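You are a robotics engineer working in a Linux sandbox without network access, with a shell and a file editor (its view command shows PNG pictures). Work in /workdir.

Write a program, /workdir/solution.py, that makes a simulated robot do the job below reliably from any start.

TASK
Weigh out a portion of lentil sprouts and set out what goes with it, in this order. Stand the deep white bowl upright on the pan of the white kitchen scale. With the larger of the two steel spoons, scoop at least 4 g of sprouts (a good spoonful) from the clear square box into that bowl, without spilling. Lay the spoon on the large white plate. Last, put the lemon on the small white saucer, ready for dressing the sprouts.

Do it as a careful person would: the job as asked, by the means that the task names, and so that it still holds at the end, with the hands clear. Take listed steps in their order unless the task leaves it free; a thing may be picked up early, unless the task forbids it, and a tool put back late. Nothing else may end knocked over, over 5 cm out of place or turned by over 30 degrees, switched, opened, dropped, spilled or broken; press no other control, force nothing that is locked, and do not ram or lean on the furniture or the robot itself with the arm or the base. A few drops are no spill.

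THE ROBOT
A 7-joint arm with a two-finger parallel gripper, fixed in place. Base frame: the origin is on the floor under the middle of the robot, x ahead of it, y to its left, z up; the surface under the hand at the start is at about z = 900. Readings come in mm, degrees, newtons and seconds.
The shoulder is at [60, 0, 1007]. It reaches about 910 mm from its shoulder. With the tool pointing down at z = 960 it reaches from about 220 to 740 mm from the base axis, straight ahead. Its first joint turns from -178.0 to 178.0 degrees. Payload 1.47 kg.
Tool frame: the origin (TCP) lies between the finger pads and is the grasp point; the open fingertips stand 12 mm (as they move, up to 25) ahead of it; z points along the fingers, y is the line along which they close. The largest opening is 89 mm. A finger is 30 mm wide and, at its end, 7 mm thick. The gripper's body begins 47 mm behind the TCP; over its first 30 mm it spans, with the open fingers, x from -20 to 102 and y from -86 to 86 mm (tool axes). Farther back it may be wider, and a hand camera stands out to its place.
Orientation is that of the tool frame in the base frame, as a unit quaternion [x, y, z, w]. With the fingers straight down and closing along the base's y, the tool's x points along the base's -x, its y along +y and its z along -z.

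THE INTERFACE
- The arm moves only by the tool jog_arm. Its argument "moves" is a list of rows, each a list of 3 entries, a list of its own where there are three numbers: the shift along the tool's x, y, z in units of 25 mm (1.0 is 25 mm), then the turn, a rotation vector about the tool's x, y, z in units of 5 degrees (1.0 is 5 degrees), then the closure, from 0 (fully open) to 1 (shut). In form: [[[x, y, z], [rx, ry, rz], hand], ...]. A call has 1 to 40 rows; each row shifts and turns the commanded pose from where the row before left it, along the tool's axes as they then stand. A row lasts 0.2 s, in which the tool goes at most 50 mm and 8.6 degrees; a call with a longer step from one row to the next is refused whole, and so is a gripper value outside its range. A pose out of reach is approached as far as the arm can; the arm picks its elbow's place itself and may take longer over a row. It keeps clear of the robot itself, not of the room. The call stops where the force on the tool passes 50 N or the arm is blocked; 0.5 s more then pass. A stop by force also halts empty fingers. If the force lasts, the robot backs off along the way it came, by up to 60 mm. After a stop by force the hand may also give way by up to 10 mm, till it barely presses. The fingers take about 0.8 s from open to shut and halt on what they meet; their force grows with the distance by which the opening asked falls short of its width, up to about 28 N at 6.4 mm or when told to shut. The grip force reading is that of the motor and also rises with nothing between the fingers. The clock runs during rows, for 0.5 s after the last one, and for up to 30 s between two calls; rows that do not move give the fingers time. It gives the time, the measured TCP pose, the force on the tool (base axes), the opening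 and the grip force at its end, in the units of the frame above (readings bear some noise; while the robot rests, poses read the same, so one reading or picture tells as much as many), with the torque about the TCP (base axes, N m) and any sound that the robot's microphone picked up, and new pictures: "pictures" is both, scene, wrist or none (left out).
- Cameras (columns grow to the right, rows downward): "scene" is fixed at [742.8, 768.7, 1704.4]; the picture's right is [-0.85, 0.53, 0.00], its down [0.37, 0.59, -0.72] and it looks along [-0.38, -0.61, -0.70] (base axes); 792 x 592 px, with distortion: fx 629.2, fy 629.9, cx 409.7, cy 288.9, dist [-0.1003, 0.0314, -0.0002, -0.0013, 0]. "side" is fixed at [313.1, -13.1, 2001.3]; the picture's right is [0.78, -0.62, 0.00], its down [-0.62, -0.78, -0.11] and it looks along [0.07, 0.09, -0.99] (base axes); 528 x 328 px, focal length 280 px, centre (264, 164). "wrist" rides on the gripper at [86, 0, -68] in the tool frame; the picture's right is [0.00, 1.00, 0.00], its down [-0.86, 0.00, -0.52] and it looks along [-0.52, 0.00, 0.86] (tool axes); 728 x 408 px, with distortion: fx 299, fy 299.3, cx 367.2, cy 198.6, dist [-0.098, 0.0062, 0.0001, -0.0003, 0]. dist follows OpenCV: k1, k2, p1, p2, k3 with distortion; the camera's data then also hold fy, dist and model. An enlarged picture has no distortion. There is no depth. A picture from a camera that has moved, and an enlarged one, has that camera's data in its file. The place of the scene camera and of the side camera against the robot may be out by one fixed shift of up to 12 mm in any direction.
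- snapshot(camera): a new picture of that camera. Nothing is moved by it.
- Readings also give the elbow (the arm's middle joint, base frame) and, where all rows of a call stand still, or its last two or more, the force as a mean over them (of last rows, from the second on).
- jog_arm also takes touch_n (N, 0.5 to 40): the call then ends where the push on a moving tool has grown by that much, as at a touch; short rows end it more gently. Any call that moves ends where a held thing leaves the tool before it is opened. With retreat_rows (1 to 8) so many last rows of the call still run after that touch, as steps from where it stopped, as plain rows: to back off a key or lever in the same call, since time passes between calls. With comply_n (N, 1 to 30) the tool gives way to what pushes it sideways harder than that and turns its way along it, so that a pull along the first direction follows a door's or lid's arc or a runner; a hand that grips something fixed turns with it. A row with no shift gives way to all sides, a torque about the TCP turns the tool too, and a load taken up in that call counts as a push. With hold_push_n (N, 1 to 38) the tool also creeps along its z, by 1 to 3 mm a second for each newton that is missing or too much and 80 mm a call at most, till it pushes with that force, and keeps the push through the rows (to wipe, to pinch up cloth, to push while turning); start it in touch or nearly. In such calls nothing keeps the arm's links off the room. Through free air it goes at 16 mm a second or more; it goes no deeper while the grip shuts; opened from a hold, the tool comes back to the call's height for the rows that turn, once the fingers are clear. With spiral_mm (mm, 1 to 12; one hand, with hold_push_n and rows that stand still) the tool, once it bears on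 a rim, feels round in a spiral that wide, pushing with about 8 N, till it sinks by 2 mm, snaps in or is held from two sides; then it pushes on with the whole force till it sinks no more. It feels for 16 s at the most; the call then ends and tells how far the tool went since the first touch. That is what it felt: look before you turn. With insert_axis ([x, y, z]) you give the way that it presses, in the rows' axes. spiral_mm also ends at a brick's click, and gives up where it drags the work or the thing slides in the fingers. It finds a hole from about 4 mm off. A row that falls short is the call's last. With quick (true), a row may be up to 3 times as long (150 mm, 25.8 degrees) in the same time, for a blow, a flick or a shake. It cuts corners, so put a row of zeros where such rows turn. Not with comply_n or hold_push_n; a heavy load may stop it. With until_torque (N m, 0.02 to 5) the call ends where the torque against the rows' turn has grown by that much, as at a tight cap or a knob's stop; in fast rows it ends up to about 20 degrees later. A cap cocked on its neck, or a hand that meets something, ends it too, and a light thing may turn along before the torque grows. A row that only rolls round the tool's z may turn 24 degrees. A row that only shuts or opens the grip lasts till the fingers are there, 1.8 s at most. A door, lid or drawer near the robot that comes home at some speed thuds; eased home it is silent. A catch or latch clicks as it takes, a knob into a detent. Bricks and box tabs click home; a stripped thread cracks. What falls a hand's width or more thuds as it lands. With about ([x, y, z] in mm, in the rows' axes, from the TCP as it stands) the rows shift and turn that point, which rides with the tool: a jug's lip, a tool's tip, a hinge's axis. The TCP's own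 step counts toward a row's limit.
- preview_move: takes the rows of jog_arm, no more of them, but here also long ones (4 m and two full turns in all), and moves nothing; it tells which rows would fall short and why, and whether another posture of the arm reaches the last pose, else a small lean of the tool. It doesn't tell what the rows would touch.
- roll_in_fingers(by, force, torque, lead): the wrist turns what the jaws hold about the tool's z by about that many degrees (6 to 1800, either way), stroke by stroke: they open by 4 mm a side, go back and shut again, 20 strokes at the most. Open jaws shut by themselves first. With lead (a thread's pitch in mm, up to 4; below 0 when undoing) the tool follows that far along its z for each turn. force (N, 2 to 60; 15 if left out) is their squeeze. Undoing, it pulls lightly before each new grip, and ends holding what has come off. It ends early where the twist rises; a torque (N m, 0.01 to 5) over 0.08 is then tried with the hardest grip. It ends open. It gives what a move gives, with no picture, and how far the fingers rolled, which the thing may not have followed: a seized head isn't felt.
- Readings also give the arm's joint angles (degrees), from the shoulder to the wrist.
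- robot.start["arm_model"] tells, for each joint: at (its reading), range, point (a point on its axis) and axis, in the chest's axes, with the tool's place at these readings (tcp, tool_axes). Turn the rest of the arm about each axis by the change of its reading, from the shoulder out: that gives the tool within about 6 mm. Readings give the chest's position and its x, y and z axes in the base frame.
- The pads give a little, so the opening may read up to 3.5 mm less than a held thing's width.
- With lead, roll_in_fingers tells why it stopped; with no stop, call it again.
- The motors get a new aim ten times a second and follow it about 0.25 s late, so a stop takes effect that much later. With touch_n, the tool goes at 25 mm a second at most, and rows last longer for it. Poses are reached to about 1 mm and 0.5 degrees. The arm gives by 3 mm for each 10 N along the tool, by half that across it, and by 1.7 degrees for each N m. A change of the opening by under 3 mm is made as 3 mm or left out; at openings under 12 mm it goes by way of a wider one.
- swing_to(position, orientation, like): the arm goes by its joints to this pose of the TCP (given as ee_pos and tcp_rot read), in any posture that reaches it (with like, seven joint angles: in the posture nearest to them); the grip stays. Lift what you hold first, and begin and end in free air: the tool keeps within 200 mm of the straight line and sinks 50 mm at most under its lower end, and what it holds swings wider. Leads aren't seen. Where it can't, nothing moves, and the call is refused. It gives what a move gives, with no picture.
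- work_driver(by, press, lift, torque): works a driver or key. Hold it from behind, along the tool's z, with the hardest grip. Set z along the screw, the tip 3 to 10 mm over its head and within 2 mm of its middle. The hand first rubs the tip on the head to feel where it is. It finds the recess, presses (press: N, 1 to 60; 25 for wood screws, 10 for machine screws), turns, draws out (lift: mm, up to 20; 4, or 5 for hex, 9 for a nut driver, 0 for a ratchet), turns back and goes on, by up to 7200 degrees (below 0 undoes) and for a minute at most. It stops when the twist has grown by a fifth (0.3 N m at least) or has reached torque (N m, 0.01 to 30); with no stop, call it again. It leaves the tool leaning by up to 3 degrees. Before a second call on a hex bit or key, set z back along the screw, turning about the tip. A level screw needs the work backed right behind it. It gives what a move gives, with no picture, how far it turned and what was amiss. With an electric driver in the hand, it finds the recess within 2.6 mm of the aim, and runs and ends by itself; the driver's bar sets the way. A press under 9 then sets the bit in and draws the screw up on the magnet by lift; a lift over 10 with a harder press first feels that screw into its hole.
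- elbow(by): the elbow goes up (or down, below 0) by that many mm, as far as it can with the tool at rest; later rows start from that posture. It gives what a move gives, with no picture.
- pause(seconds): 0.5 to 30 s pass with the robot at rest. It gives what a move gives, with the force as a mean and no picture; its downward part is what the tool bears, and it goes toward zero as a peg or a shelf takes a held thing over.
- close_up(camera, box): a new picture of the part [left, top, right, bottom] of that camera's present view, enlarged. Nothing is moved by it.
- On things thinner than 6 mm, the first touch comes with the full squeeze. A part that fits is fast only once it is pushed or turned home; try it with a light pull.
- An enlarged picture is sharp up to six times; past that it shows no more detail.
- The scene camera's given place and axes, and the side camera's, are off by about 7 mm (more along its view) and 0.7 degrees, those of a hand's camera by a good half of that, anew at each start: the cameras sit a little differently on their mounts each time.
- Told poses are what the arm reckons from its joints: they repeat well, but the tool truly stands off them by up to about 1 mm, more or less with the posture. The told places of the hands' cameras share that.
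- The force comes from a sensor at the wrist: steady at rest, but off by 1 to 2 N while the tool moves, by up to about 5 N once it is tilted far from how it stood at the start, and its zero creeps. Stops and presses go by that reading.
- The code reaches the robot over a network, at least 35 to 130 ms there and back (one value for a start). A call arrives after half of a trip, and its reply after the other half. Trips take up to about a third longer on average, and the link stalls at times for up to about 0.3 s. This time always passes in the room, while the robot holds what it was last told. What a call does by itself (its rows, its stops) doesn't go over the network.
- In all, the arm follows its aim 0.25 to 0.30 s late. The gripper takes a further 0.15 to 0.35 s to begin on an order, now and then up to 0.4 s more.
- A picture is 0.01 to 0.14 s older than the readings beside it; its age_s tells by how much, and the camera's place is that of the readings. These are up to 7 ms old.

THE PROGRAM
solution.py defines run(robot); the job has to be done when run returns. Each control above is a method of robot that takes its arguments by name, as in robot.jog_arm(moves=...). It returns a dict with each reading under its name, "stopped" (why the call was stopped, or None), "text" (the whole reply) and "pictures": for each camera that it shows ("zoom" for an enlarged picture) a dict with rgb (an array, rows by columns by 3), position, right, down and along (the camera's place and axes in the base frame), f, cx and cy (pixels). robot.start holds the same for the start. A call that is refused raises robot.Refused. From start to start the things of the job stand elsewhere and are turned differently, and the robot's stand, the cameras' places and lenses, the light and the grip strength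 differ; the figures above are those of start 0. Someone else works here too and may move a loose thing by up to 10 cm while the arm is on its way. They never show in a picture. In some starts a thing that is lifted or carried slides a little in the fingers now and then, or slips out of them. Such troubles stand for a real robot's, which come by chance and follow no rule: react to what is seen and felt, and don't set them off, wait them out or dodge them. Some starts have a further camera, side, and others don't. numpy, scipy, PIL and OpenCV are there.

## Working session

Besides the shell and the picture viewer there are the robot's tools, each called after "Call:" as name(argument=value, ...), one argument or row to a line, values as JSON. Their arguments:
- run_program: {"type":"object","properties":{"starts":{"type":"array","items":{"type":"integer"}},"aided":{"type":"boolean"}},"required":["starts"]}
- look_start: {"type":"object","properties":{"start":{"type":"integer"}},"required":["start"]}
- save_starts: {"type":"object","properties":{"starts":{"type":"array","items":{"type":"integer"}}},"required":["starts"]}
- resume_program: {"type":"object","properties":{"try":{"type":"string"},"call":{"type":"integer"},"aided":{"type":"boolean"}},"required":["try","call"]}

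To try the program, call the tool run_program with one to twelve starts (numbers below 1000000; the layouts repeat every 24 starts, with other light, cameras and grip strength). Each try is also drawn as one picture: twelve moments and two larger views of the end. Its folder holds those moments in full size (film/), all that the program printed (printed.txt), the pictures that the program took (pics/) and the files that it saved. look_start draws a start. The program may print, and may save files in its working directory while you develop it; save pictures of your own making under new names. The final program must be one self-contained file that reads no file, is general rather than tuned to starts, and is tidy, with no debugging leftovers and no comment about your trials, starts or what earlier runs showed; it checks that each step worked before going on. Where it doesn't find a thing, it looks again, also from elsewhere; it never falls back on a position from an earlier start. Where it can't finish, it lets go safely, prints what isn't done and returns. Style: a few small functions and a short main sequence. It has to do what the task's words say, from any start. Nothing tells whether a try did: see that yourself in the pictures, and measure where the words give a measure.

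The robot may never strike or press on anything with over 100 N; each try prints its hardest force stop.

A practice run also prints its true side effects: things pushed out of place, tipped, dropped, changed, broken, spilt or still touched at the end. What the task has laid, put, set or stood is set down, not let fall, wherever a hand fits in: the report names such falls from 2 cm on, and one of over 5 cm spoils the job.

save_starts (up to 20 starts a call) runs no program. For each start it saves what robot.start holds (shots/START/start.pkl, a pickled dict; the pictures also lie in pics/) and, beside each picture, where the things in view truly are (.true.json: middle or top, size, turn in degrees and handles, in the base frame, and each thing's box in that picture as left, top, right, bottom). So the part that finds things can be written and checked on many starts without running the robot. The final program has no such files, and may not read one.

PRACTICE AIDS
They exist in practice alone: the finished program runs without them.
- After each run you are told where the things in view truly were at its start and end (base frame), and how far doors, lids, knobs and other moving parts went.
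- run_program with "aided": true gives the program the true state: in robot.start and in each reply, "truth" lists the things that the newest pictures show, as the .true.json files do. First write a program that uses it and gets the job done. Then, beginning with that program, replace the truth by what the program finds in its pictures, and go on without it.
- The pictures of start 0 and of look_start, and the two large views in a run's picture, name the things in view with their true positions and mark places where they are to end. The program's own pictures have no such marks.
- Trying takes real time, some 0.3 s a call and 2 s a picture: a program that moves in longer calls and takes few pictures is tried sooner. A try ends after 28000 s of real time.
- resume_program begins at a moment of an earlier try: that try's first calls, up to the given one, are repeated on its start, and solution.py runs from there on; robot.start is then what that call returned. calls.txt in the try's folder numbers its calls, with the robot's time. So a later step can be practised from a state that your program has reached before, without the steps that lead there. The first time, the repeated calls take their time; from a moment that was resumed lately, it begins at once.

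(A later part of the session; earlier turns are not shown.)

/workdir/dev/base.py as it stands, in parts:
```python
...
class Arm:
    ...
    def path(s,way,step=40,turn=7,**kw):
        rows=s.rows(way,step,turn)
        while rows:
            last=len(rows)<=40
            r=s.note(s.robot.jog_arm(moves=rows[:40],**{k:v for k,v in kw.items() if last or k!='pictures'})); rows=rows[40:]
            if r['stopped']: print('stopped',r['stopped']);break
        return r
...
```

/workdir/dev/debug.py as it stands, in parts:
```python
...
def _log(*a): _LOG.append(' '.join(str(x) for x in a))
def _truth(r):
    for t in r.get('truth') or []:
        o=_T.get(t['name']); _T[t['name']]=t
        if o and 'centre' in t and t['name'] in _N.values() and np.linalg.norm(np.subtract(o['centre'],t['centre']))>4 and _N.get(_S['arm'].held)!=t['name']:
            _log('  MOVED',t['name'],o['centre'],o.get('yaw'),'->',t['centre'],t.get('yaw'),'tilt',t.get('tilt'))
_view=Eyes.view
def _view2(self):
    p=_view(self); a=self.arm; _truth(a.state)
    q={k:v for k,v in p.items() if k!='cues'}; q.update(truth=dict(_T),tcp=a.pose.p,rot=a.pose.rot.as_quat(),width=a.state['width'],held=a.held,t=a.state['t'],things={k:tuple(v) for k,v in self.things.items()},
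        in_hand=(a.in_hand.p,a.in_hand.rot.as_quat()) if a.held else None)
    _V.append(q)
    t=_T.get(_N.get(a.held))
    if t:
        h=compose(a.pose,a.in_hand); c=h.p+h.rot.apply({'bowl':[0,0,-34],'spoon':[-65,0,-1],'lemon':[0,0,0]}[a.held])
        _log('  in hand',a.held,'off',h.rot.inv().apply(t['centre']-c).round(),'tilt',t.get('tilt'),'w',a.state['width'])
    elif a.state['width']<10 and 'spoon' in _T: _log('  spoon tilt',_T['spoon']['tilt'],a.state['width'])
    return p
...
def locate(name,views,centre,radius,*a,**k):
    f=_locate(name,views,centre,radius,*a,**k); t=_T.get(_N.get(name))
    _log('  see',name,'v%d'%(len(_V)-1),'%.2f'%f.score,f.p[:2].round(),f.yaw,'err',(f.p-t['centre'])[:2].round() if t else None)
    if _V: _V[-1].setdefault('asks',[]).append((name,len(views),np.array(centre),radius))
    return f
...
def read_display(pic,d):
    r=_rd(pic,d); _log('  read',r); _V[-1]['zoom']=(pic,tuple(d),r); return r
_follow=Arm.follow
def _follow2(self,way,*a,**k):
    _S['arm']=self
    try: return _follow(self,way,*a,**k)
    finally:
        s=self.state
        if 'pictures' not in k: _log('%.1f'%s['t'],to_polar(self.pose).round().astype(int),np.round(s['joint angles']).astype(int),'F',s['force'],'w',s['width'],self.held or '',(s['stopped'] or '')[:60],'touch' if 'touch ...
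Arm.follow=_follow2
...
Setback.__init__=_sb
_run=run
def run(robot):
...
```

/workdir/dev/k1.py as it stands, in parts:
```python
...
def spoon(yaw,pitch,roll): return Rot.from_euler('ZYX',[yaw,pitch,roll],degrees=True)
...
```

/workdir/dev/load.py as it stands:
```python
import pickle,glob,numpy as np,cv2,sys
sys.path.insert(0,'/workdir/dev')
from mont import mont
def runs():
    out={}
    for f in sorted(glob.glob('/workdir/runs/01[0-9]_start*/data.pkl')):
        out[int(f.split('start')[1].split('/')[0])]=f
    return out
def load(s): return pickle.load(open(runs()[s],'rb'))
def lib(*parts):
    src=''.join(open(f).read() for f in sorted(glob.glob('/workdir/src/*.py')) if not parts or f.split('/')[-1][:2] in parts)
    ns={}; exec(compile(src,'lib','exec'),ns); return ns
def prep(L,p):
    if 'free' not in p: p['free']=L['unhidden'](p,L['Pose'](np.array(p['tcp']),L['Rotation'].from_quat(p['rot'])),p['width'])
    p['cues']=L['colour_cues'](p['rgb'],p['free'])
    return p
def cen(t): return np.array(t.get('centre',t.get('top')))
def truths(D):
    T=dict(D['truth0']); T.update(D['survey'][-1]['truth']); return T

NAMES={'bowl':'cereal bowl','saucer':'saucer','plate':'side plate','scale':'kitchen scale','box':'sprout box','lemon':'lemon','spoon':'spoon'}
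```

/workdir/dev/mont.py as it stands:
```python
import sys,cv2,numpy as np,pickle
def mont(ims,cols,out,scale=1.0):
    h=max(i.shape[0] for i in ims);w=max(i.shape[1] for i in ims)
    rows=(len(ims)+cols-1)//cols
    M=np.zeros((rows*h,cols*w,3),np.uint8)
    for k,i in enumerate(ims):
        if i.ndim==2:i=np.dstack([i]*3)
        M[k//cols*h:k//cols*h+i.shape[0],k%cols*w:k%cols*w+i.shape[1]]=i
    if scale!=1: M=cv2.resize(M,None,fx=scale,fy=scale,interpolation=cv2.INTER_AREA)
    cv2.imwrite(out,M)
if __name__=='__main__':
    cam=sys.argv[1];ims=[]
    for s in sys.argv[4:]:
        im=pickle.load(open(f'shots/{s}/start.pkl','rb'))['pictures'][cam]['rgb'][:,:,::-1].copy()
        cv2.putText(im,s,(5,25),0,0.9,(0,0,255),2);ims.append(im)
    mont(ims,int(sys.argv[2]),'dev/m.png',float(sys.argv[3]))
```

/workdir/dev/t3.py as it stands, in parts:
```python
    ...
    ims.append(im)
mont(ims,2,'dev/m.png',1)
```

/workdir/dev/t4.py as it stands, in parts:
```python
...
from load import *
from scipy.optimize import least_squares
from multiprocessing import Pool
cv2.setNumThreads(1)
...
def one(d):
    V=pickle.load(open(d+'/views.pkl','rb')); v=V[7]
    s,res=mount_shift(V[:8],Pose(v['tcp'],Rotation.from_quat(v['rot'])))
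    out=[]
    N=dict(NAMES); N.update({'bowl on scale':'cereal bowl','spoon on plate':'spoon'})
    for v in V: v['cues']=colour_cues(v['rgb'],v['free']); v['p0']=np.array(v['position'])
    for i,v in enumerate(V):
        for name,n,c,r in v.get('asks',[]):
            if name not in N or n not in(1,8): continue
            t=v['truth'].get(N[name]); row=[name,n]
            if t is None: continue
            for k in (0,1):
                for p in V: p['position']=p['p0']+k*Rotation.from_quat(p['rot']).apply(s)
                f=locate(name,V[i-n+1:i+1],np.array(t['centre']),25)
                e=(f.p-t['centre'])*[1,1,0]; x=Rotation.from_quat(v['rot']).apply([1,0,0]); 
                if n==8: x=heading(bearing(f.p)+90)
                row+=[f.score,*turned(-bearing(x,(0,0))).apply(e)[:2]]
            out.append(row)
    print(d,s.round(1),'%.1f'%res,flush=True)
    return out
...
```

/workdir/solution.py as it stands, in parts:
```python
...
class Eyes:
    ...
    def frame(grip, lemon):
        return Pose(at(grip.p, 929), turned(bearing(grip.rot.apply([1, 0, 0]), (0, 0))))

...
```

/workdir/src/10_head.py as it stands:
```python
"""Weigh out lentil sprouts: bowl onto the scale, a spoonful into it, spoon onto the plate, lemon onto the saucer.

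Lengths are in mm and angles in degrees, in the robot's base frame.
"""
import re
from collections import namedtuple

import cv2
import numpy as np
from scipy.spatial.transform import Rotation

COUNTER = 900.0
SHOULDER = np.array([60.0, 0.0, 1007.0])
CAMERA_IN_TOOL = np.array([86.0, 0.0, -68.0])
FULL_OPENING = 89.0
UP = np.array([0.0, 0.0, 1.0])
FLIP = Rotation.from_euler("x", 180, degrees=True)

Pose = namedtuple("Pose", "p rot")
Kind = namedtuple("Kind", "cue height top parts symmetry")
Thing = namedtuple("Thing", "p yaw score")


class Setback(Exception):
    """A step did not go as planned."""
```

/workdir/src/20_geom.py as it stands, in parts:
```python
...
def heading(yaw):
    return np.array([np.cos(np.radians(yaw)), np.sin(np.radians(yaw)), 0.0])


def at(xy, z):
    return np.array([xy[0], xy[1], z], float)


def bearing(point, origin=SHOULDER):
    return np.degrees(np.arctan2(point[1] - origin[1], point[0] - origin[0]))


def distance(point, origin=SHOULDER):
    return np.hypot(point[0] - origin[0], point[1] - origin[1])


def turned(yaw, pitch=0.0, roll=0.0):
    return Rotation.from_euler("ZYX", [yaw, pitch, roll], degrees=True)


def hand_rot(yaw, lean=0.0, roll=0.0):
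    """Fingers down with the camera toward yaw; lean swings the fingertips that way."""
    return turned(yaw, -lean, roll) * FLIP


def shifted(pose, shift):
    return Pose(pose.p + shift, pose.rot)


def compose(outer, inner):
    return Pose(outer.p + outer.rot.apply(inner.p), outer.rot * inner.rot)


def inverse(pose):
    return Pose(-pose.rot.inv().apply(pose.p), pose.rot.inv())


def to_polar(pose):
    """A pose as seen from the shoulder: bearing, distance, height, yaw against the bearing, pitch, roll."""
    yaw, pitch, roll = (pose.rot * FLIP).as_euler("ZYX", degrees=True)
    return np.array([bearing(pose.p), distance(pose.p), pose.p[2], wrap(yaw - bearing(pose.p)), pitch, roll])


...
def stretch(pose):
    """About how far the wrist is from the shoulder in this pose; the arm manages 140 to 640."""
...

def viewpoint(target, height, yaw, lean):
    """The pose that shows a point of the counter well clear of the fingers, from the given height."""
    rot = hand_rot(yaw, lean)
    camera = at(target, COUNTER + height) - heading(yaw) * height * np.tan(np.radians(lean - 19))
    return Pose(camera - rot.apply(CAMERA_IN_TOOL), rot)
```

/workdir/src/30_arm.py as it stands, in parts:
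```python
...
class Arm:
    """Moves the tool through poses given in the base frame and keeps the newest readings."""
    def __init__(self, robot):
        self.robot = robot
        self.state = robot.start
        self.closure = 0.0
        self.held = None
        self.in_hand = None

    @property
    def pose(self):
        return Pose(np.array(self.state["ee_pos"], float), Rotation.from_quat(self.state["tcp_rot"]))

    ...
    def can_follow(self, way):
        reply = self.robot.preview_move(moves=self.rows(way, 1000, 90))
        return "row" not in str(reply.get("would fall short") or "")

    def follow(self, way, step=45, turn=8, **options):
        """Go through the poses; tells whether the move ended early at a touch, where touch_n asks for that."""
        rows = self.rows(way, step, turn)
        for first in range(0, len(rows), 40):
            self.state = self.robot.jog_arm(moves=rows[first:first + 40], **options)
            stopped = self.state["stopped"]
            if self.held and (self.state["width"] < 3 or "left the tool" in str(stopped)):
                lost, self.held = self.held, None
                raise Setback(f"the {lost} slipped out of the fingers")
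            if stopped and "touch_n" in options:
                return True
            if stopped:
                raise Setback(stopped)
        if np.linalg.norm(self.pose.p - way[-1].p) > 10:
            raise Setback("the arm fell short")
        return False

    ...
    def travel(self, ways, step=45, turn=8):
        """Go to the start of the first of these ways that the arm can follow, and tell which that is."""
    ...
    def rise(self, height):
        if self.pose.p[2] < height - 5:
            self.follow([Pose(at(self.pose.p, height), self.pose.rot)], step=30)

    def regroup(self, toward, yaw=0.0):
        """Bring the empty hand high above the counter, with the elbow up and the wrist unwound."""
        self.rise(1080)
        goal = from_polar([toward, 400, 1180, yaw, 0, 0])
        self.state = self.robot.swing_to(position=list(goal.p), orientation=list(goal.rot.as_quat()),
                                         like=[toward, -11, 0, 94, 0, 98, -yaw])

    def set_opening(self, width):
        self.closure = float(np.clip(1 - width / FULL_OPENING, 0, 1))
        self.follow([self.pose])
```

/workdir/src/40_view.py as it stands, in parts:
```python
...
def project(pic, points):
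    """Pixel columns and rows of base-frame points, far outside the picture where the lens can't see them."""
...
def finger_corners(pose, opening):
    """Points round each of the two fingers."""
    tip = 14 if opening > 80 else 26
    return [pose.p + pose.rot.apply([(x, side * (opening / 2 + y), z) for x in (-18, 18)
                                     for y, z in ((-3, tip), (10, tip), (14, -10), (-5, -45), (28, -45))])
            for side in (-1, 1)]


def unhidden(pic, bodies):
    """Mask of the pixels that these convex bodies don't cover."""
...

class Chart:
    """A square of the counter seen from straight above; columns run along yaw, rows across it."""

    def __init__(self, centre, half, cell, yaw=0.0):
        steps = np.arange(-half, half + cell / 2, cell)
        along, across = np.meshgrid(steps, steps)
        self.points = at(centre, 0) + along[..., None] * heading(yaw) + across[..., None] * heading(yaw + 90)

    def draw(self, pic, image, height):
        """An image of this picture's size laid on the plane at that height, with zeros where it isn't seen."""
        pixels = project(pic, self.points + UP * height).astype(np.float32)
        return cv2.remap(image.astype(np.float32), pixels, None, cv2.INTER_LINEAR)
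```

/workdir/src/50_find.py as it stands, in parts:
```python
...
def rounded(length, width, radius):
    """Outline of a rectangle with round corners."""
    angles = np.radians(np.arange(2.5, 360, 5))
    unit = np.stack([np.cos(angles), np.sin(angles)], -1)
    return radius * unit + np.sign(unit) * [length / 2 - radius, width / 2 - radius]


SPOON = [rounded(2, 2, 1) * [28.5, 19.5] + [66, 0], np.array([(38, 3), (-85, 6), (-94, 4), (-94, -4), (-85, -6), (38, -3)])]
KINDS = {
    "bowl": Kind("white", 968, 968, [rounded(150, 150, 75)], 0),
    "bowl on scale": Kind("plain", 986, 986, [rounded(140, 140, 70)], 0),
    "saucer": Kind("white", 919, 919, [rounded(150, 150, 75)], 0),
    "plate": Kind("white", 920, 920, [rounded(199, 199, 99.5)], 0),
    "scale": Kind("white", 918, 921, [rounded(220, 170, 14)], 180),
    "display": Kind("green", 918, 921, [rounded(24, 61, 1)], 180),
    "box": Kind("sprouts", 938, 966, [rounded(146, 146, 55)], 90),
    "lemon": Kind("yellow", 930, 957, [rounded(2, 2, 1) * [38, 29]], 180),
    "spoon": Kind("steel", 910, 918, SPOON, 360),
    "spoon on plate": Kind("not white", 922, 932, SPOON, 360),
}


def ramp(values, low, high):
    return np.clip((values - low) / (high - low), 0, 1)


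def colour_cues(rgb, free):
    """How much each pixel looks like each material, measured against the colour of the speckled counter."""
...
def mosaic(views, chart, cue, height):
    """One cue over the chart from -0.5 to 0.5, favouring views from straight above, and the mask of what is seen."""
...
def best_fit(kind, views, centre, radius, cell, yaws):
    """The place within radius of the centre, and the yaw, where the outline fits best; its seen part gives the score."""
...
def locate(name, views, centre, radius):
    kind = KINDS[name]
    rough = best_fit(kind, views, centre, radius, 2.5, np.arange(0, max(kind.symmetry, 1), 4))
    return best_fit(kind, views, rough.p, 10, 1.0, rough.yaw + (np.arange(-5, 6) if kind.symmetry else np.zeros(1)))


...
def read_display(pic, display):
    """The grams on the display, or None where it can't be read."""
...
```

```bash
cd /workdir && grep -h "see spoon v7" runs/01[35]*/log.txt; cat > dev/ch2.py <<'E'
import sys; sys.path.insert(0,'dev')
from load import *
L=lib(); globals().update(L)
name=sys.argv[1]; ims=[]; k=KINDS[name]
for a in sys.argv[4:]:
    V=pickle.load(open(glob.glob('runs/'+a)[0]+'/views.pkl','rb'))[:8]
    for v in V: v['cues']=colour_cues(v['rgb'],v['free'])
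    t=V[-1]['truth'][NAMES[name]]
    f=locate(name,V,np.array(t['centre']),130)
    ch=Chart(f.p,120,1.0); v=min(V,key=lambda v:distance(v['position'],f.p))
    im=ch.draw(v,v['rgb'],k.height)[:,:,::-1].astype(np.uint8).copy()
    m,seen=mosaic(V,ch,k.cue,k.height); m=np.dstack([((m+.5)*255).astype(np.uint8)]*3)
    for q in (m,):
        for part in k.parts:
            cv2.polylines(q,[(part@np.array([heading(f.yaw)[:2],heading(f.yaw+90)[:2]])+120).astype(np.int32)],True,(0,0,255),1)
    cv2.putText(im,'%s %.2f'%(a[-3:],f.score),(5,18),0,0.55,(0,0,255),2); ims+=[im,m]
mont(ims,int(sys.argv[2]),'dev/m.png',float(sys.argv[3]))
E
python3 dev/ch2.py spoon 6 0.95 013_start60 013_start61 015_start62 015_start63 015_start64 015_start65 015_start66 015_start67 015_start68 015_start70 015_start71 015_start72
```

```text
  see spoon v7 0.68 [225. 406.] 68 err [ 2. -4.]
  see spoon v7 0.49 [254. 282.] 232 err [ 2. -4.]
  see spoon v7 0.67 [365.  34.] 0 err [-5.  4.]
  see spoon v7 0.76 [369. 180.] -1 err [-1.  0.]
  see spoon v7 0.60 [379. 248.] 250 err [-2. -2.]
  see spoon v7 0.55 [369.  83.] -1 err [-1.  3.]
  see spoon v7 0.71 [224. 256.] 135 err [ 2. -4.]
  see spoon v7 0.68 [180. 375.] 17 err [-1.  0.]
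  see spoon v7 0.73 [380. 129.] 13 err [-2. -1.]
  see spoon v7 0.59 [416. 241.] 353 err [-1. -5.]
  see spoon v7 0.58 [405. 101.] 282 err [-0. 10.]
  see spoon v7 0.45 [368.  30.] -1 err [-2. -0.]
```

View /workdir/dev/m.png

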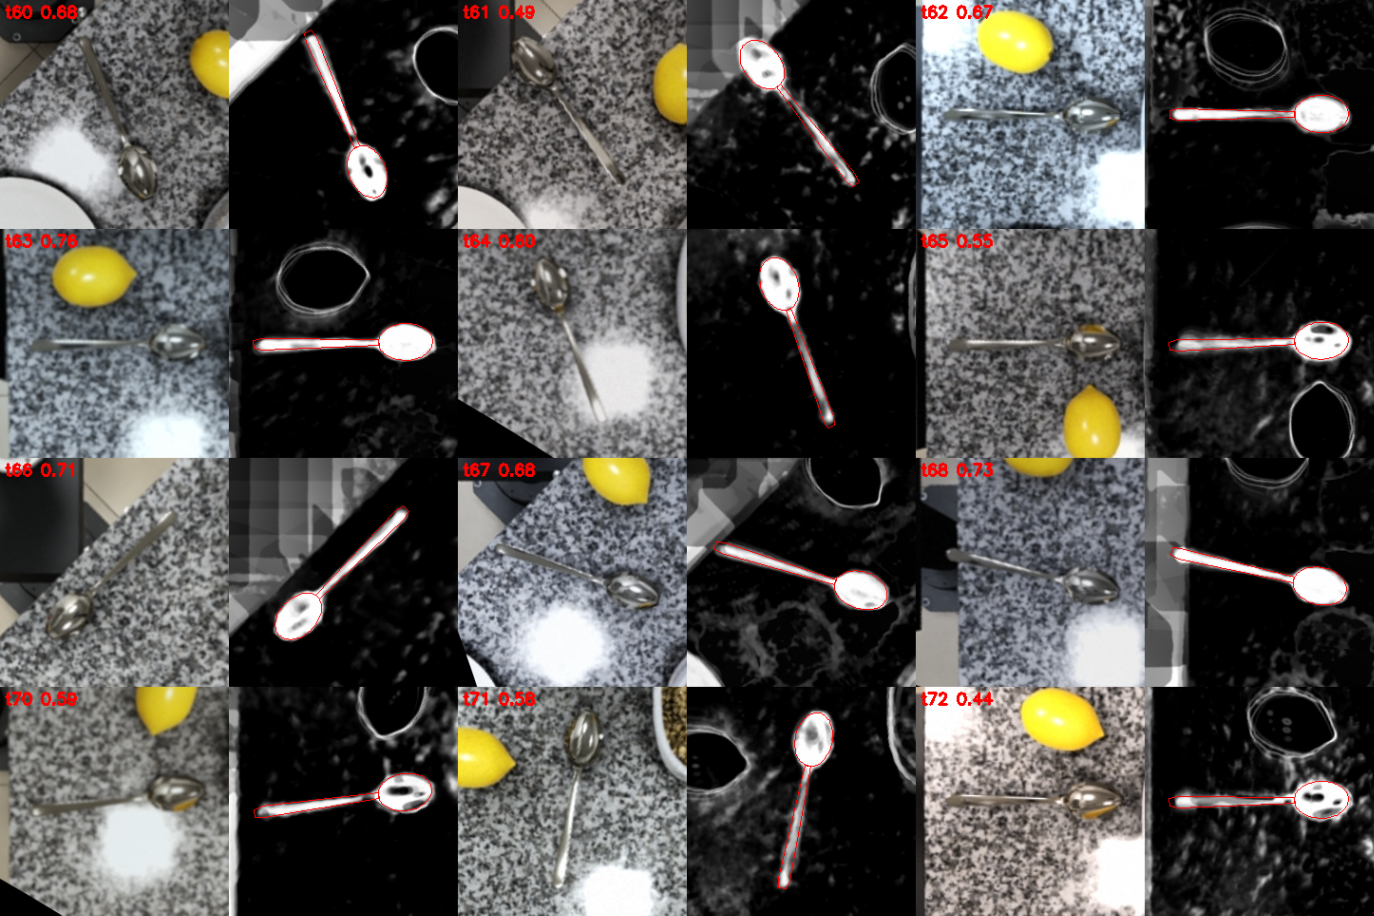

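```bash
cd /workdir && python3 - <<'E'
s=open('src/10_head.py').read()
s=s.replace('from scipy.spatial','from scipy.optimize import least_squares\nfrom scipy.spatial')
s=s.replace('"cue height top parts symmetry"','"cue height top parts symmetry enough"')
s=s.replace('Thing = namedtuple("Thing", "p yaw score")','Thing = namedtuple("Thing", "p yaw score")\nHold = namedtuple("Hold", "name in_hand taken_at opening")')
open('src/10_head.py','w').write(s+'\n\n')

s=open('src/20_geom.py').read()
s=s.replace('\n\n\n\n\ndef viewpoint','\n\n\ndef viewpoint')
s=s.replace('''def to_polar(''','''def alike(one, other):
    return np.linalg.norm(one.p - other.p) < 20 and np.degrees((one.rot.inv() * other.rot).magnitude()) < 15


def to_polar(''')
open('src/20_geom.py','w').write(s)

s=open('src/30_arm.py').read()
s=s.replace('''        self.held = None
        self.in_hand = None
''','''        self.held = None
''')
s=s.replace('lost, self.held = self.held, None','lost, self.held = self.held.name, None')
open('src/30_arm.py','w').write(s)

s=open('src/40_view.py').read()
s=s.replace('''class Chart:''','''def mount_error(views, pose):
    """How far the wrist camera is from its told place, in tool axes, going by where the open fingertips appear."""
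    tips = pose.p + pose.rot.apply([(15, -48, 12), (15, 48, 12)])
    grey = np.median([view["rgb"].mean(2) for view in views], 0)
    dark = cv2.morphologyEx((grey < 0.55 * np.median(grey)).astype(np.uint8), cv2.MORPH_OPEN, np.ones((9, 9)))
    seen = []
    for left, top in project(views[-1], tips).astype(int) - 50:
        rows, columns = np.nonzero(dark[top:top + 100, left:left + 100])
        if not len(rows):
            return np.zeros(3)
        seen.append((left + columns[rows < rows.min() + 3].mean(), top + rows.min() - 0.5))
    fit = least_squares(lambda shift: (project(views[-1], tips - pose.rot.apply(shift)) - seen).ravel(), np.zeros(3))
    return fit.x if fit.cost < 12 else np.zeros(3)


class Chart:''')
open('src/40_view.py','w').write(s)

s=open('src/50_find.py').read()
a=s.index('KINDS = {'); b=s.index('def ramp')
s=s[:a]+'''KINDS = {
    "bowl": Kind("white", 968, 968, [rounded(150, 150, 75)], 0, 0.45),
    "bowl on scale": Kind("plain", 986, 986, [rounded(142, 142, 71)], 0, 0.4),
    "saucer": Kind("white", 919, 919, [rounded(150, 150, 75)], 0, 0.5),
    "plate": Kind("white", 920, 920, [rounded(199, 199, 99.5)], 0, 0.5),
    "scale": Kind("white", 918, 921, [rounded(220, 170, 14)], 180, 0.5),
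    "display": Kind("green", 918, 921, [rounded(24, 61, 1)], 180, 0.4),
    "box": Kind("sprouts", 938, 966, [rounded(146, 146, 55)], 90, 0.4),
    "lemon": Kind("yellow", 930, 957, [rounded(2, 2, 1) * [38, 29]], 180, 0.5),
    "spoon": Kind("steel", 910, 918, SPOON, 360, 0.36),
    "spoon on plate": Kind("not white", 919, 932, SPOON, 360, 0.45),
}


'''+s[b:]
open('src/50_find.py','w').write(s)
E
cat > src/60_eyes.py <<'E'


# ---------------------------------------------------------------- keeping track of things

def ring(radius, height, stretched=1.0):
    return np.column_stack([rounded(2, 2, 1) * [radius * stretched, radius], np.full(72, height)])


HELD_SHAPES = {
    "bowl": [np.vstack([ring(80, 3), ring(68, -35), ring(40, -71)])],
    "spoon": [np.vstack([ring(23, -4, 1.5), ring(23, 12, 1.5)]), ring(10, 0, 8) - [95, 0, 0]],
    "lemon": [np.vstack([ring(34, 0, 1.4), ring(24, 22, 1.4), ring(24, -22, 1.4)])],
}
DISPLAY_ON_SCALE = -86.0
PAN_ON_SCALE = 18.0


def ahead_of(thing, length):
    return thing.p + length * heading(thing.yaw)


def facing(name, thing, yaw):
    """The thing with that one of its like-looking yaws that is nearest to the given one."""
    symmetry = KINDS[name].symmetry or 360
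    return thing._replace(yaw=thing.yaw + symmetry * round((yaw - thing.yaw) / symmetry))


def prepared(pic, bodies):
    free = unhidden(pic, bodies)
    return dict(pic, free=free, cues=colour_cues(pic["rgb"], free))


class Eyes:
    """Looks through the wrist camera and remembers where the things were last seen."""

    def __init__(self, arm):
        self.arm = arm
        self.things = {}
        self.mount = None

    def corrected(self, pic):
        return pic if self.mount is None else dict(pic, position=pic["position"] + pic["tool"].apply(self.mount))

    def view(self):
        arm = self.arm
        arm.follow([arm.pose], pictures="wrist")
        bodies = finger_corners(arm.pose, arm.state["width"])
        if arm.held:
            held = compose(arm.pose, arm.held.in_hand)
            bodies += [held.p + held.rot.apply(shape) for shape in HELD_SHAPES[arm.held.name]]
        return prepared(self.corrected(dict(arm.state["pictures"]["wrist"], tool=arm.pose.rot)), bodies)

    def work_bearing(self):
        """Which way the sprout box lies, going by the fixed camera if need be."""
        if "box" in self.things:
            return bearing(self.things["box"].p)
        pic = prepared(self.arm.robot.snapshot(camera="scene")["pictures"]["scene"], [])
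        return bearing(best_fit(KINDS["box"], [pic], SHOULDER, 850, 4, range(0, 90, 15)).p)

    def survey(self, *names):
        """Sweep the camera over the counter until all these things are known."""
        arm, views = self.arm, []
        for reach, bearings in ((400, np.arange(-45, 54, 14)), (500, np.arange(66, -70, -18))):
            if set(names) <= set(self.things):
                return
            if not views:
                middle = self.work_bearing()
                arm.regroup(middle - 50, 90)
                arm.set_opening(FULL_OPENING)
            for toward in middle + bearings:
                arm.travel([[viewpoint(SHOULDER + reach * heading(toward), 380, toward + 90, 19)]])
                views.append(self.view())
            if self.mount is None:
                self.mount = mount_error(views, arm.pose)
                views = [self.corrected(view) for view in views]
            for name in names:
                if name not in self.things:
                    self.spot(name, views, SHOULDER + 300 * heading(middle), 680)
        missing = [name for name in names if name not in self.things]
        if missing:
            raise Setback(f"can't find the {' and '.join(missing)}")

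    def spot(self, name, views, centre, radius):
        """Search these views for a thing and note where it is; tells whether it was found."""
        thing = locate(name, views, centre, radius)
        if thing.score < KINDS[name].enough:
            return False
        if name in self.things:
            toward = self.things[name].yaw
        elif name == "scale":
            toward = bearing(thing.p, locate("display", views, thing.p, 100).p)
        else:
            toward = bearing(thing.p)
        self.things[name] = facing(name, thing, toward)
        return True

    def find(self, name):
        """Look for a thing near where it was: from here, then from higher up and from either side."""
        here, views = self.arm.pose, []
        side = heading(bearing(here.p) + 90)
        back = 70 * UP - heading(bearing(here.p)) * np.interp(stretch(here), [400, 600], [0, 60])
        for shift in (0 * UP, back, back + 70 * side, back - 70 * side):
            if shift.any():
                if not self.arm.can_follow([shifted(here, shift)]):
                    continue
                self.arm.follow([shifted(here, shift)], step=15)
            views.append(self.view())
            if self.spot(name, views, self.things[name].p, 130):
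                return self.things[name]
        del self.things[name]
        raise Setback(f"lost sight of the {name}")

    def still_there(self, name):
        before, now = self.things[name], locate(name, [self.view()], self.things[name].p, 30)
        return distance(now.p, before.p) < 12 and now.score > 0.6 * KINDS[name].enough

    def look_at(self, target, aside=0):
        """Go where the camera has this point in view, so many mm to the left of its middle."""
        lean, toward = np.interp(distance(target), [300, 800], [8, 42]), bearing(target)
        self.arm.travel([[viewpoint(target + aside * heading(toward + yaw + 90), height, toward + yaw, lean)]
                         for height, yaw in ((300, 0), (260, 0), (300, 50), (300, -50))])

    def weigh(self):
        """Read the scale, from another place each time that glare or the spoon is in the way."""
        for aside in (80, -80, 140, 20):
            scale = self.things["scale"]
            self.look_at(ahead_of(scale, DISPLAY_ON_SCALE / 2), aside)
            pic = self.view()
            display = facing("display", locate("display", [pic], ahead_of(scale, DISPLAY_ON_SCALE), 130), scale.yaw)
            height, width = pic["free"].shape
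            middle = project(pic, display.p).clip([80, 55], [width - 80, height - 55]).astype(int)
            zoom = self.arm.robot.close_up(camera="wrist", box=(np.tile(middle, 2) + [-80, -55, 80, 55]).tolist())
            grams = read_display(self.corrected(dict(zoom["pictures"]["zoom"], tool=pic["tool"])), display)
            if grams is not None:
                self.things["scale"] = display._replace(p=ahead_of(display, -DISPLAY_ON_SCALE))
                return grams
        raise Setback("can't read the scale")

    def clearance(self, points, ignore=()):
        """The least sideways gap between these points and the things that reach up to them."""
        gaps = [100.0]
        for name, thing in self.things.items():
            kind = KINDS[name]
            if name not in ignore:
                outline = cv2.convexHull(np.vstack(kind.parts).astype(np.float32) * (1.2 if name == "box" else 1))
                local = turned(-thing.yaw).apply(points - thing.p)[points[:, 2] < kind.top + 8]
                gaps += [-cv2.pointPolygonTest(outline, (x, y), True) for x, y, _ in local]
        return min(gaps)
E
cat > src/70_handle.py <<'E'


# ---------------------------------------------------------------- picking up and putting down

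def ranked(ways, eyes, opening, target):
    """The ways' numbers in their given order, but those last that graze a neighbour or strain the arm."""
    def cost(index):
        end = ways[index][-1]
        gap = eyes.clearance(np.vstack(finger_corners(end, opening)), [target])
        return index + 2 * max(0, 12 - gap) + 0.2 * max(0, stretch(end) - 610)
    return sorted(range(len(ways)), key=cost)


def line_up(arm, eyes, name, plan, step=45, turn=8):
    """Go to the second pose of one of the ways that plan(thing) offers, and give the rest of that way.

    The thing is looked at from the first pose and again from the second, since it may have been moved.
    """
    for _ in range(6):
        ways = plan(eyes.things[name])
        order = ranked(ways, eyes, arm.state["width"], name)
        choice = order[arm.travel([ways[index] for index in order], step, turn)]
        way = plan(eyes.find(name))[choice]
        if alike(way[0], ways[choice][0]) and arm.can_follow(way):
            arm.follow(way[:1], step=15, turn=turn)
            if not arm.follow(way[1:2], step=5, turn=turn, touch_n=4) and eyes.still_there(name):
                return way[2:]
            arm.follow(way[:1], step=15, turn=turn)
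    raise Setback(f"can't line up with the {name}")


def pick_up(arm, eyes, name, plan, frame, opening, near, widths):
    """Grip a thing; frame(grip, thing) tells where it then is, so that it can be carried by its own pose."""
    def ways(thing):
        slanted = [(grip, shifted(grip, -30 * grip.rot.apply(UP))) for grip in plan(thing)]
        return [[shifted(back, 80 * UP), shifted(back, near * UP), back, grip] for grip, back in slanted]
    arm.regroup(bearing(eyes.things[name].p))
    arm.set_opening(opening)
    way = line_up(arm, eyes, name, ways)
    arm.follow(way, step=4, touch_n=3)
    if np.linalg.norm(arm.pose.p - way[-1].p) < 12:
        arm.set_opening(0)
        if widths[0] < arm.state["width"] < widths[1]:
            in_hand = compose(inverse(arm.pose), frame(arm.pose, eyes.things.pop(name)))
            arm.held = Hold(name.split()[0], in_hand, arm.pose, opening)
            return
    let_go(arm, opening)
    raise Setback(f"got no grip on the {name}")


def holding_at(arm, pose):
    """The tool pose that brings the held thing to this pose."""
    return compose(pose, inverse(arm.held.in_hand))


def put_down(arm, eyes, base, plan, hover, near, touch):
    """Lower the held thing onto the base, at one of the poses that plan(base) offers, and let go."""
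    def ways(thing):
        return [[shifted(holding_at(arm, pose), lift * UP) for lift in (hover, near, 0)] for pose in plan(thing)]
    settle(arm, line_up(arm, eyes, base, ways, step=30, turn=6)[-1], touch)


def put_back(arm):
    """Return the held thing to where it was taken from."""
    rest = arm.held.taken_at
    arm.rise(rest.p[2] + 100)
    arm.travel([[shifted(rest, 100 * UP), rest]], step=18, turn=3)
    if arm.follow([shifted(rest, 12 * UP)], step=5, touch_n=3):
        rest = arm.pose
    settle(arm, rest, 2.5)


def settle(arm, rest, touch):
    if not arm.follow([shifted(rest, -15 * UP)], step=1.5, touch_n=touch):
        raise Setback(f"nothing bears the {arm.held.name}")
    let_go(arm, min(arm.state["width"] + 26, arm.held.opening))


def let_go(arm, opening):
    arm.held = None
    arm.set_opening(opening)
    back = shifted(arm.pose, -35 * arm.pose.rot.apply(UP))
    arm.follow([back], step=12)
    arm.follow([shifted(back, 60 * UP)], step=30)


def check_placed(eyes, name, place, leeway):
    """Look at a thing that was put down; place(things) tells where it belongs."""
    eyes.things[name] = Thing(place(eyes.things), bearing(place(eyes.things)), 0)
    eyes.look_at(eyes.things[name].p)
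    if distance(eyes.find(name).p, place(eyes.things)) > leeway:
        raise Setback(f"the {name.split()[0]} is not in its place")
E
cat > src/80_steps.py <<'E'


# ---------------------------------------------------------------- the bowl

RIM_RADIUS = 73.0
WALL_SLOPE = 20.0


def bowl_grips(bowl):
    """Grips on the rim, with one finger inside and both along the wall."""
    grips = []
    for round_rim in (100, 70, 130, 40, 160):
        for side in (1, -1):
            outward = bearing(bowl.p) - side * round_rim
            grips.append(Pose(bowl.p + RIM_RADIUS * heading(outward) - 2 * UP,
                              hand_rot(outward + 90 * side, 0, WALL_SLOPE * side)))
    return grips


def bowl_frame(grip, bowl):
    """The middle of the rim, with x pointing away from the fingers."""
    inward = bearing(grip.rot.apply(UP), (0, 0))
    return Pose(at(grip.p + RIM_RADIUS * heading(inward), bowl.p[2]), turned(inward))


def bowl_rests(scale):
    pan = at(ahead_of(scale, PAN_ON_SCALE), KINDS["bowl on scale"].height)
    return [Pose(pan, turned(bearing(pan) + swing)) for swing in (0, 25, -25)]


def stand_bowl(arm, eyes):
    name = "bowl on scale" if "bowl on scale" in eyes.things else "bowl"
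    eyes.survey(name, "scale")
    start = eyes.things[name].p
    lane = np.linspace(at(start, 945), at(eyes.things["scale"].p, 945), 20)
    lift = 45 if eyes.clearance(lane, [name]) > 75 else 80
    pick_up(arm, eyes, name, bowl_grips, bowl_frame, opening=50, near=18, widths=(5, 22))
    arm.follow([shifted(arm.pose, lift * UP)], step=10)
    put_down(arm, eyes, "scale", bowl_rests, hover=lift - 5, near=14, touch=3.5)
    eyes.tare = eyes.weigh()
    check_placed(eyes, "bowl on scale", lambda things: bowl_rests(things["scale"])[0].p, 25)
    if eyes.tare < 100:
        raise Setback("the scale doesn't bear the bowl")


# ---------------------------------------------------------------- the spoon

HEAD = np.array([65.0, 0.0, 10.0])
SCOOP = [(-40, 1060, 0), (-25, 1010, 38), (-22, 962, 40), (-10, 940, 40), (2, 927, 38), (25, 924, 29), (35, 945, 17),
         (30, 975, 3), (15, 1010, -3)]
POUR = [(1015, -3, 0), (1000, 0, 0), (990, 20, 10), (975, 32, 45), (973, 35, 72)]
PORTION = 5


def spoon_grips(spoon):
    """Grips on the handle just behind the neck, leaning back so that the head can dip."""
    rots = [hand_rot(spoon.yaw, lean) for lean in (30, 22, 14)]
    return [Pose(ahead_of(spoon, 4) - 8 * UP - rot.apply([-15, 0, 25]), rot) for rot in rots]


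def spoon_frame(grip, spoon):
    """The middle of the head, with x along the spoon."""
    return Pose(ahead_of(spoon, HEAD[0]), turned(spoon.yaw))


def spoon_rests(plate):
    rots = [turned(bearing(plate.p) + swing, 3) for swing in (0, -40, 40, -80, 80)]
    return [Pose(at(plate.p, 914) + rot.apply(HEAD), rot) for rot in rots]


def take_spoon(arm, eyes, *others):
    if not arm.held:
        name = "spoon on plate" if "spoon on plate" in eyes.things else "spoon"
        eyes.survey(name, *others)
        pick_up(arm, eyes, name, spoon_grips, spoon_frame, opening=34, near=8, widths=(3.5, 14))
        arm.follow([shifted(arm.pose, 20 * UP)], step=6)
        arm.rise(1030)


def scoop(arm, eyes):
    def ways(box):
        return [[holding_at(arm, Pose(at(box.p + along * heading(yaw), z), turned(yaw, pitch)))
                 for along, z, pitch in SCOOP] for yaw in bearing(box.p) - np.array([35, 55, 75, 95])]
    way = line_up(arm, eyes, "box", ways)
    arm.follow(way[:1], step=20)
    arm.follow(way[1:], step=8, turn=4)


def pour(arm, eyes):
    def ways(bowl):
        return [[holding_at(arm, Pose(at(bowl.p - 12 * heading(yaw), z), turned(yaw, pitch, roll)))
                 for z, pitch, roll in POUR] for yaw in bearing(bowl.p) - np.array([32, 18, 45, 5])]
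    way = line_up(arm, eyes, "bowl on scale", ways, step=18, turn=3)
    above = shifted(arm.pose, 15 * UP)
    arm.follow(way, step=8, turn=6)
    arm.follow(way[-2::-1] + [above], step=20)


def serve_sprouts(arm, eyes):
    take_spoon(arm, eyes, "box", "bowl on scale")
    for _ in range(5):
        scoop(arm, eyes)
        pour(arm, eyes)
        served = eyes.weigh() - eyes.tare
        print(f"{served} g of sprouts in the bowl")
        if served >= PORTION:
            return
    raise Setback("too few sprouts in the bowl")


def lay_spoon(arm, eyes):
    take_spoon(arm, eyes, "plate")
    put_down(arm, eyes, "plate", spoon_rests, hover=90, near=22, touch=2.0)
    check_placed(eyes, "spoon on plate", lambda things: things["plate"].p, 30)


# ---------------------------------------------------------------- the lemon

def lemon_frame(grip, _):
    return Pose(at(grip.p, 929), turned(bearing(grip.rot.apply([1, 0, 0]), (0, 0))))


def lemon_rests(saucer):
    return [Pose(at(saucer.p, 936), turned(bearing(saucer.p) + swing)) for swing in (0, 20, -20)]


def place_lemon(arm, eyes):
    eyes.survey("lemon", "saucer")
    over = at(eyes.things["saucer"].p, 1015)
    lean = next((lean for lean in (10, 18, 26) if stretch(Pose(over, hand_rot(bearing(over), lean))) < 610), 34)

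    def grips(lemon):
        return [Pose(at(lemon.p, 934), hand_rot(lemon.yaw + flip, lean)) for flip in (0, 180)]

    pick_up(arm, eyes, "lemon", grips, lemon_frame, opening=FULL_OPENING, near=18, widths=(48, 68))
    arm.follow([shifted(arm.pose, 85 * UP)], step=15)
    put_down(arm, eyes, "saucer", lemon_rests, hover=80, near=22, touch=2.5)
    check_placed(eyes, "lemon", lambda things: things["saucer"].p, 30)
E
cat > src/90_main.py <<'E'


# ---------------------------------------------------------------- the job

def look_round(arm, eyes):
    eyes.survey("bowl", "scale", "spoon", "box", "plate", "lemon", "saucer")


STEPS = [
    ("finding the things", look_round),
    ("bowl on the scale", stand_bowl),
    ("sprouts in the bowl", serve_sprouts),
    ("spoon on the plate", lay_spoon),
    ("lemon on the saucer", place_lemon),
]


def attempt(step, arm, eyes):
    """Do a step, starting it afresh with an empty hand after a setback; tells whether it worked."""
    for _ in range(5):
        try:
            step(arm, eyes)
            return True
        except (Setback, arm.robot.Refused) as trouble:
            print(f"Setback: {trouble}")
            free_hand(arm)
    return False


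def free_hand(arm):
    try:
        if arm.held:
            put_back(arm)
        arm.rise(1080)
    except Setback as trouble:
        print(f"Setback: {trouble}")
        if arm.held:
            arm.follow([Pose(at(arm.pose.p, COUNTER), arm.pose.rot)], step=3, touch_n=3)
            let_go(arm, arm.held.opening)


def run(robot):
    arm = Arm(robot)
    eyes = Eyes(arm)
    for index, (_, step) in enumerate(STEPS):
        if not attempt(step, arm, eyes):
            print("Not done:", ", ".join(goal for goal, _ in STEPS[index:]))
            return
    print("Done.")
E
python3 - <<'E'
s=open('dev/debug.py').read()
s=s.replace("_N.get(_S['arm'].held)","_N.get(_S['arm'].held and _S['arm'].held.name)")
s=s.replace("p=_view(self); a=self.arm;","p=_view(self); a=self.arm; held=a.held and a.held.name;")
s=s.replace("if k!='cues'}","if k not in('cues','tool')}").replace("held=a.held,","held=held,").replace("a.in_hand","a.held.in_hand").replace("_N.get(a.held)","_N.get(held)").replace("[a.held]","[held]").replace("'  in hand',a.held","'  in hand',held").replace("self.held or ''","self.held.name if self.held else ''")
s=s.replace("_V[-1]['zoom']=(pic,","_V[-1]['zoom']=({k:v for k,v in pic.items() if k!='tool'},")
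s=s.replace("_log('  see',name,","_log('  see',name,'r%d'%radius,")
s=s.replace("_run=run","""_me=mount_error
def mount_error(views,pose):
    m=_me(views,pose); _log('  mount',m.round(1))
    for v in _V: v['position']=v['position']+Rotation.from_quat(v['rot']).apply(m)
    return m
_run=run""")
open('dev/debug.py','w').write(s)
E
echo 'SCOOP = [(a, max(z, 985), p) for a, z, p in SCOOP]; PORTION = 0' > dev/noscoop.py
./build.sh dev/debug.py
```

```text
882 solution.py
```

Call:
run_program(
  starts=[66],
  aided=true,
)

```text
start 66: the program ran to its end; ended at 238 s after 171 calls; force stops 0; side effects: none; picture: runs/017_start66/film.png
truly, at the start (base frame, mm): cereal bowl middle [478.0, 142.0, 934.0], turned 32.0 degrees; kitchen scale pan top [619.0, 362.0, 918.0], turned -45.0 degrees; spoon middle [222.0, 260.0, 909.0], turned 134.0 degrees; sprout box middle [403.0, 474.0, 933.0], turned -45.0 degrees; side plate middle [12.0, 549.0, 910.0], turned -165.0 degrees; lemon middle [381.0, 275.0, 928.0], turned -79.0 degrees; saucer middle [250.0, 658.0, 909.0], turned -60.0 degrees; kitchen scale tare button middle [584.0, 249.0, 919.0], slid to -0.0 (shut 0.0, open 2.0); kitchen scale middle [606.0, 349.0, 909.0], turned -45.0 degrees
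truly, at the end (base frame, mm): cereal bowl middle [621.0, 364.0, 952.0], turned -34.0 degrees; kitchen scale pan top [619.0, 362.0, 918.0], turned -45.0 degrees; spoon middle [12.0, 550.0, 922.0], turned 96.0 degrees; sprout box middle [403.0, 474.0, 933.0], turned -45.0 degrees; side plate middle [12.0, 549.0, 910.0], turned -165.0 degrees; lemon middle [253.0, 661.0, 932.0], turned -105.0 degrees; saucer middle [250.0, 658.0, 909.0], turned -60.0 degrees; bottle cap middle [240.0, 868.0, 1086.0], turned -25.0 degrees; oil bottle middle [240.0, 868.0, 996.0], turned -25.0 degrees; box lid middle [544.0, 757.0, 905.0], turned -45.0 degrees
truly, parts that move: kitchen scale tare button slides from 0 (shut) to 2 (open) mm: -0 at the start, -0 to -0 on the way, -0 at the end; kettle switch turns from 0 (shut) to 14 (open) degrees: 0 at the start, 0 to 0 on the way, 0 at the end; dial turns from 0 (shut) to 355 (open) degrees: 0 at the start, 0 to 0 on the way, 0 at the end; kettle lid turns from 0 (shut) to 82 (open) degrees: -0 at the start, -0 to -0 on the way, -0 at the end; top counter drawer slides from 0 (shut) to 475 (open) mm: 0 at the start, 0 to 0 on the way, 0 at the end
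Setback: the spoon slipped out of the fingers
7 g of sprouts in the bowl
Done.
```

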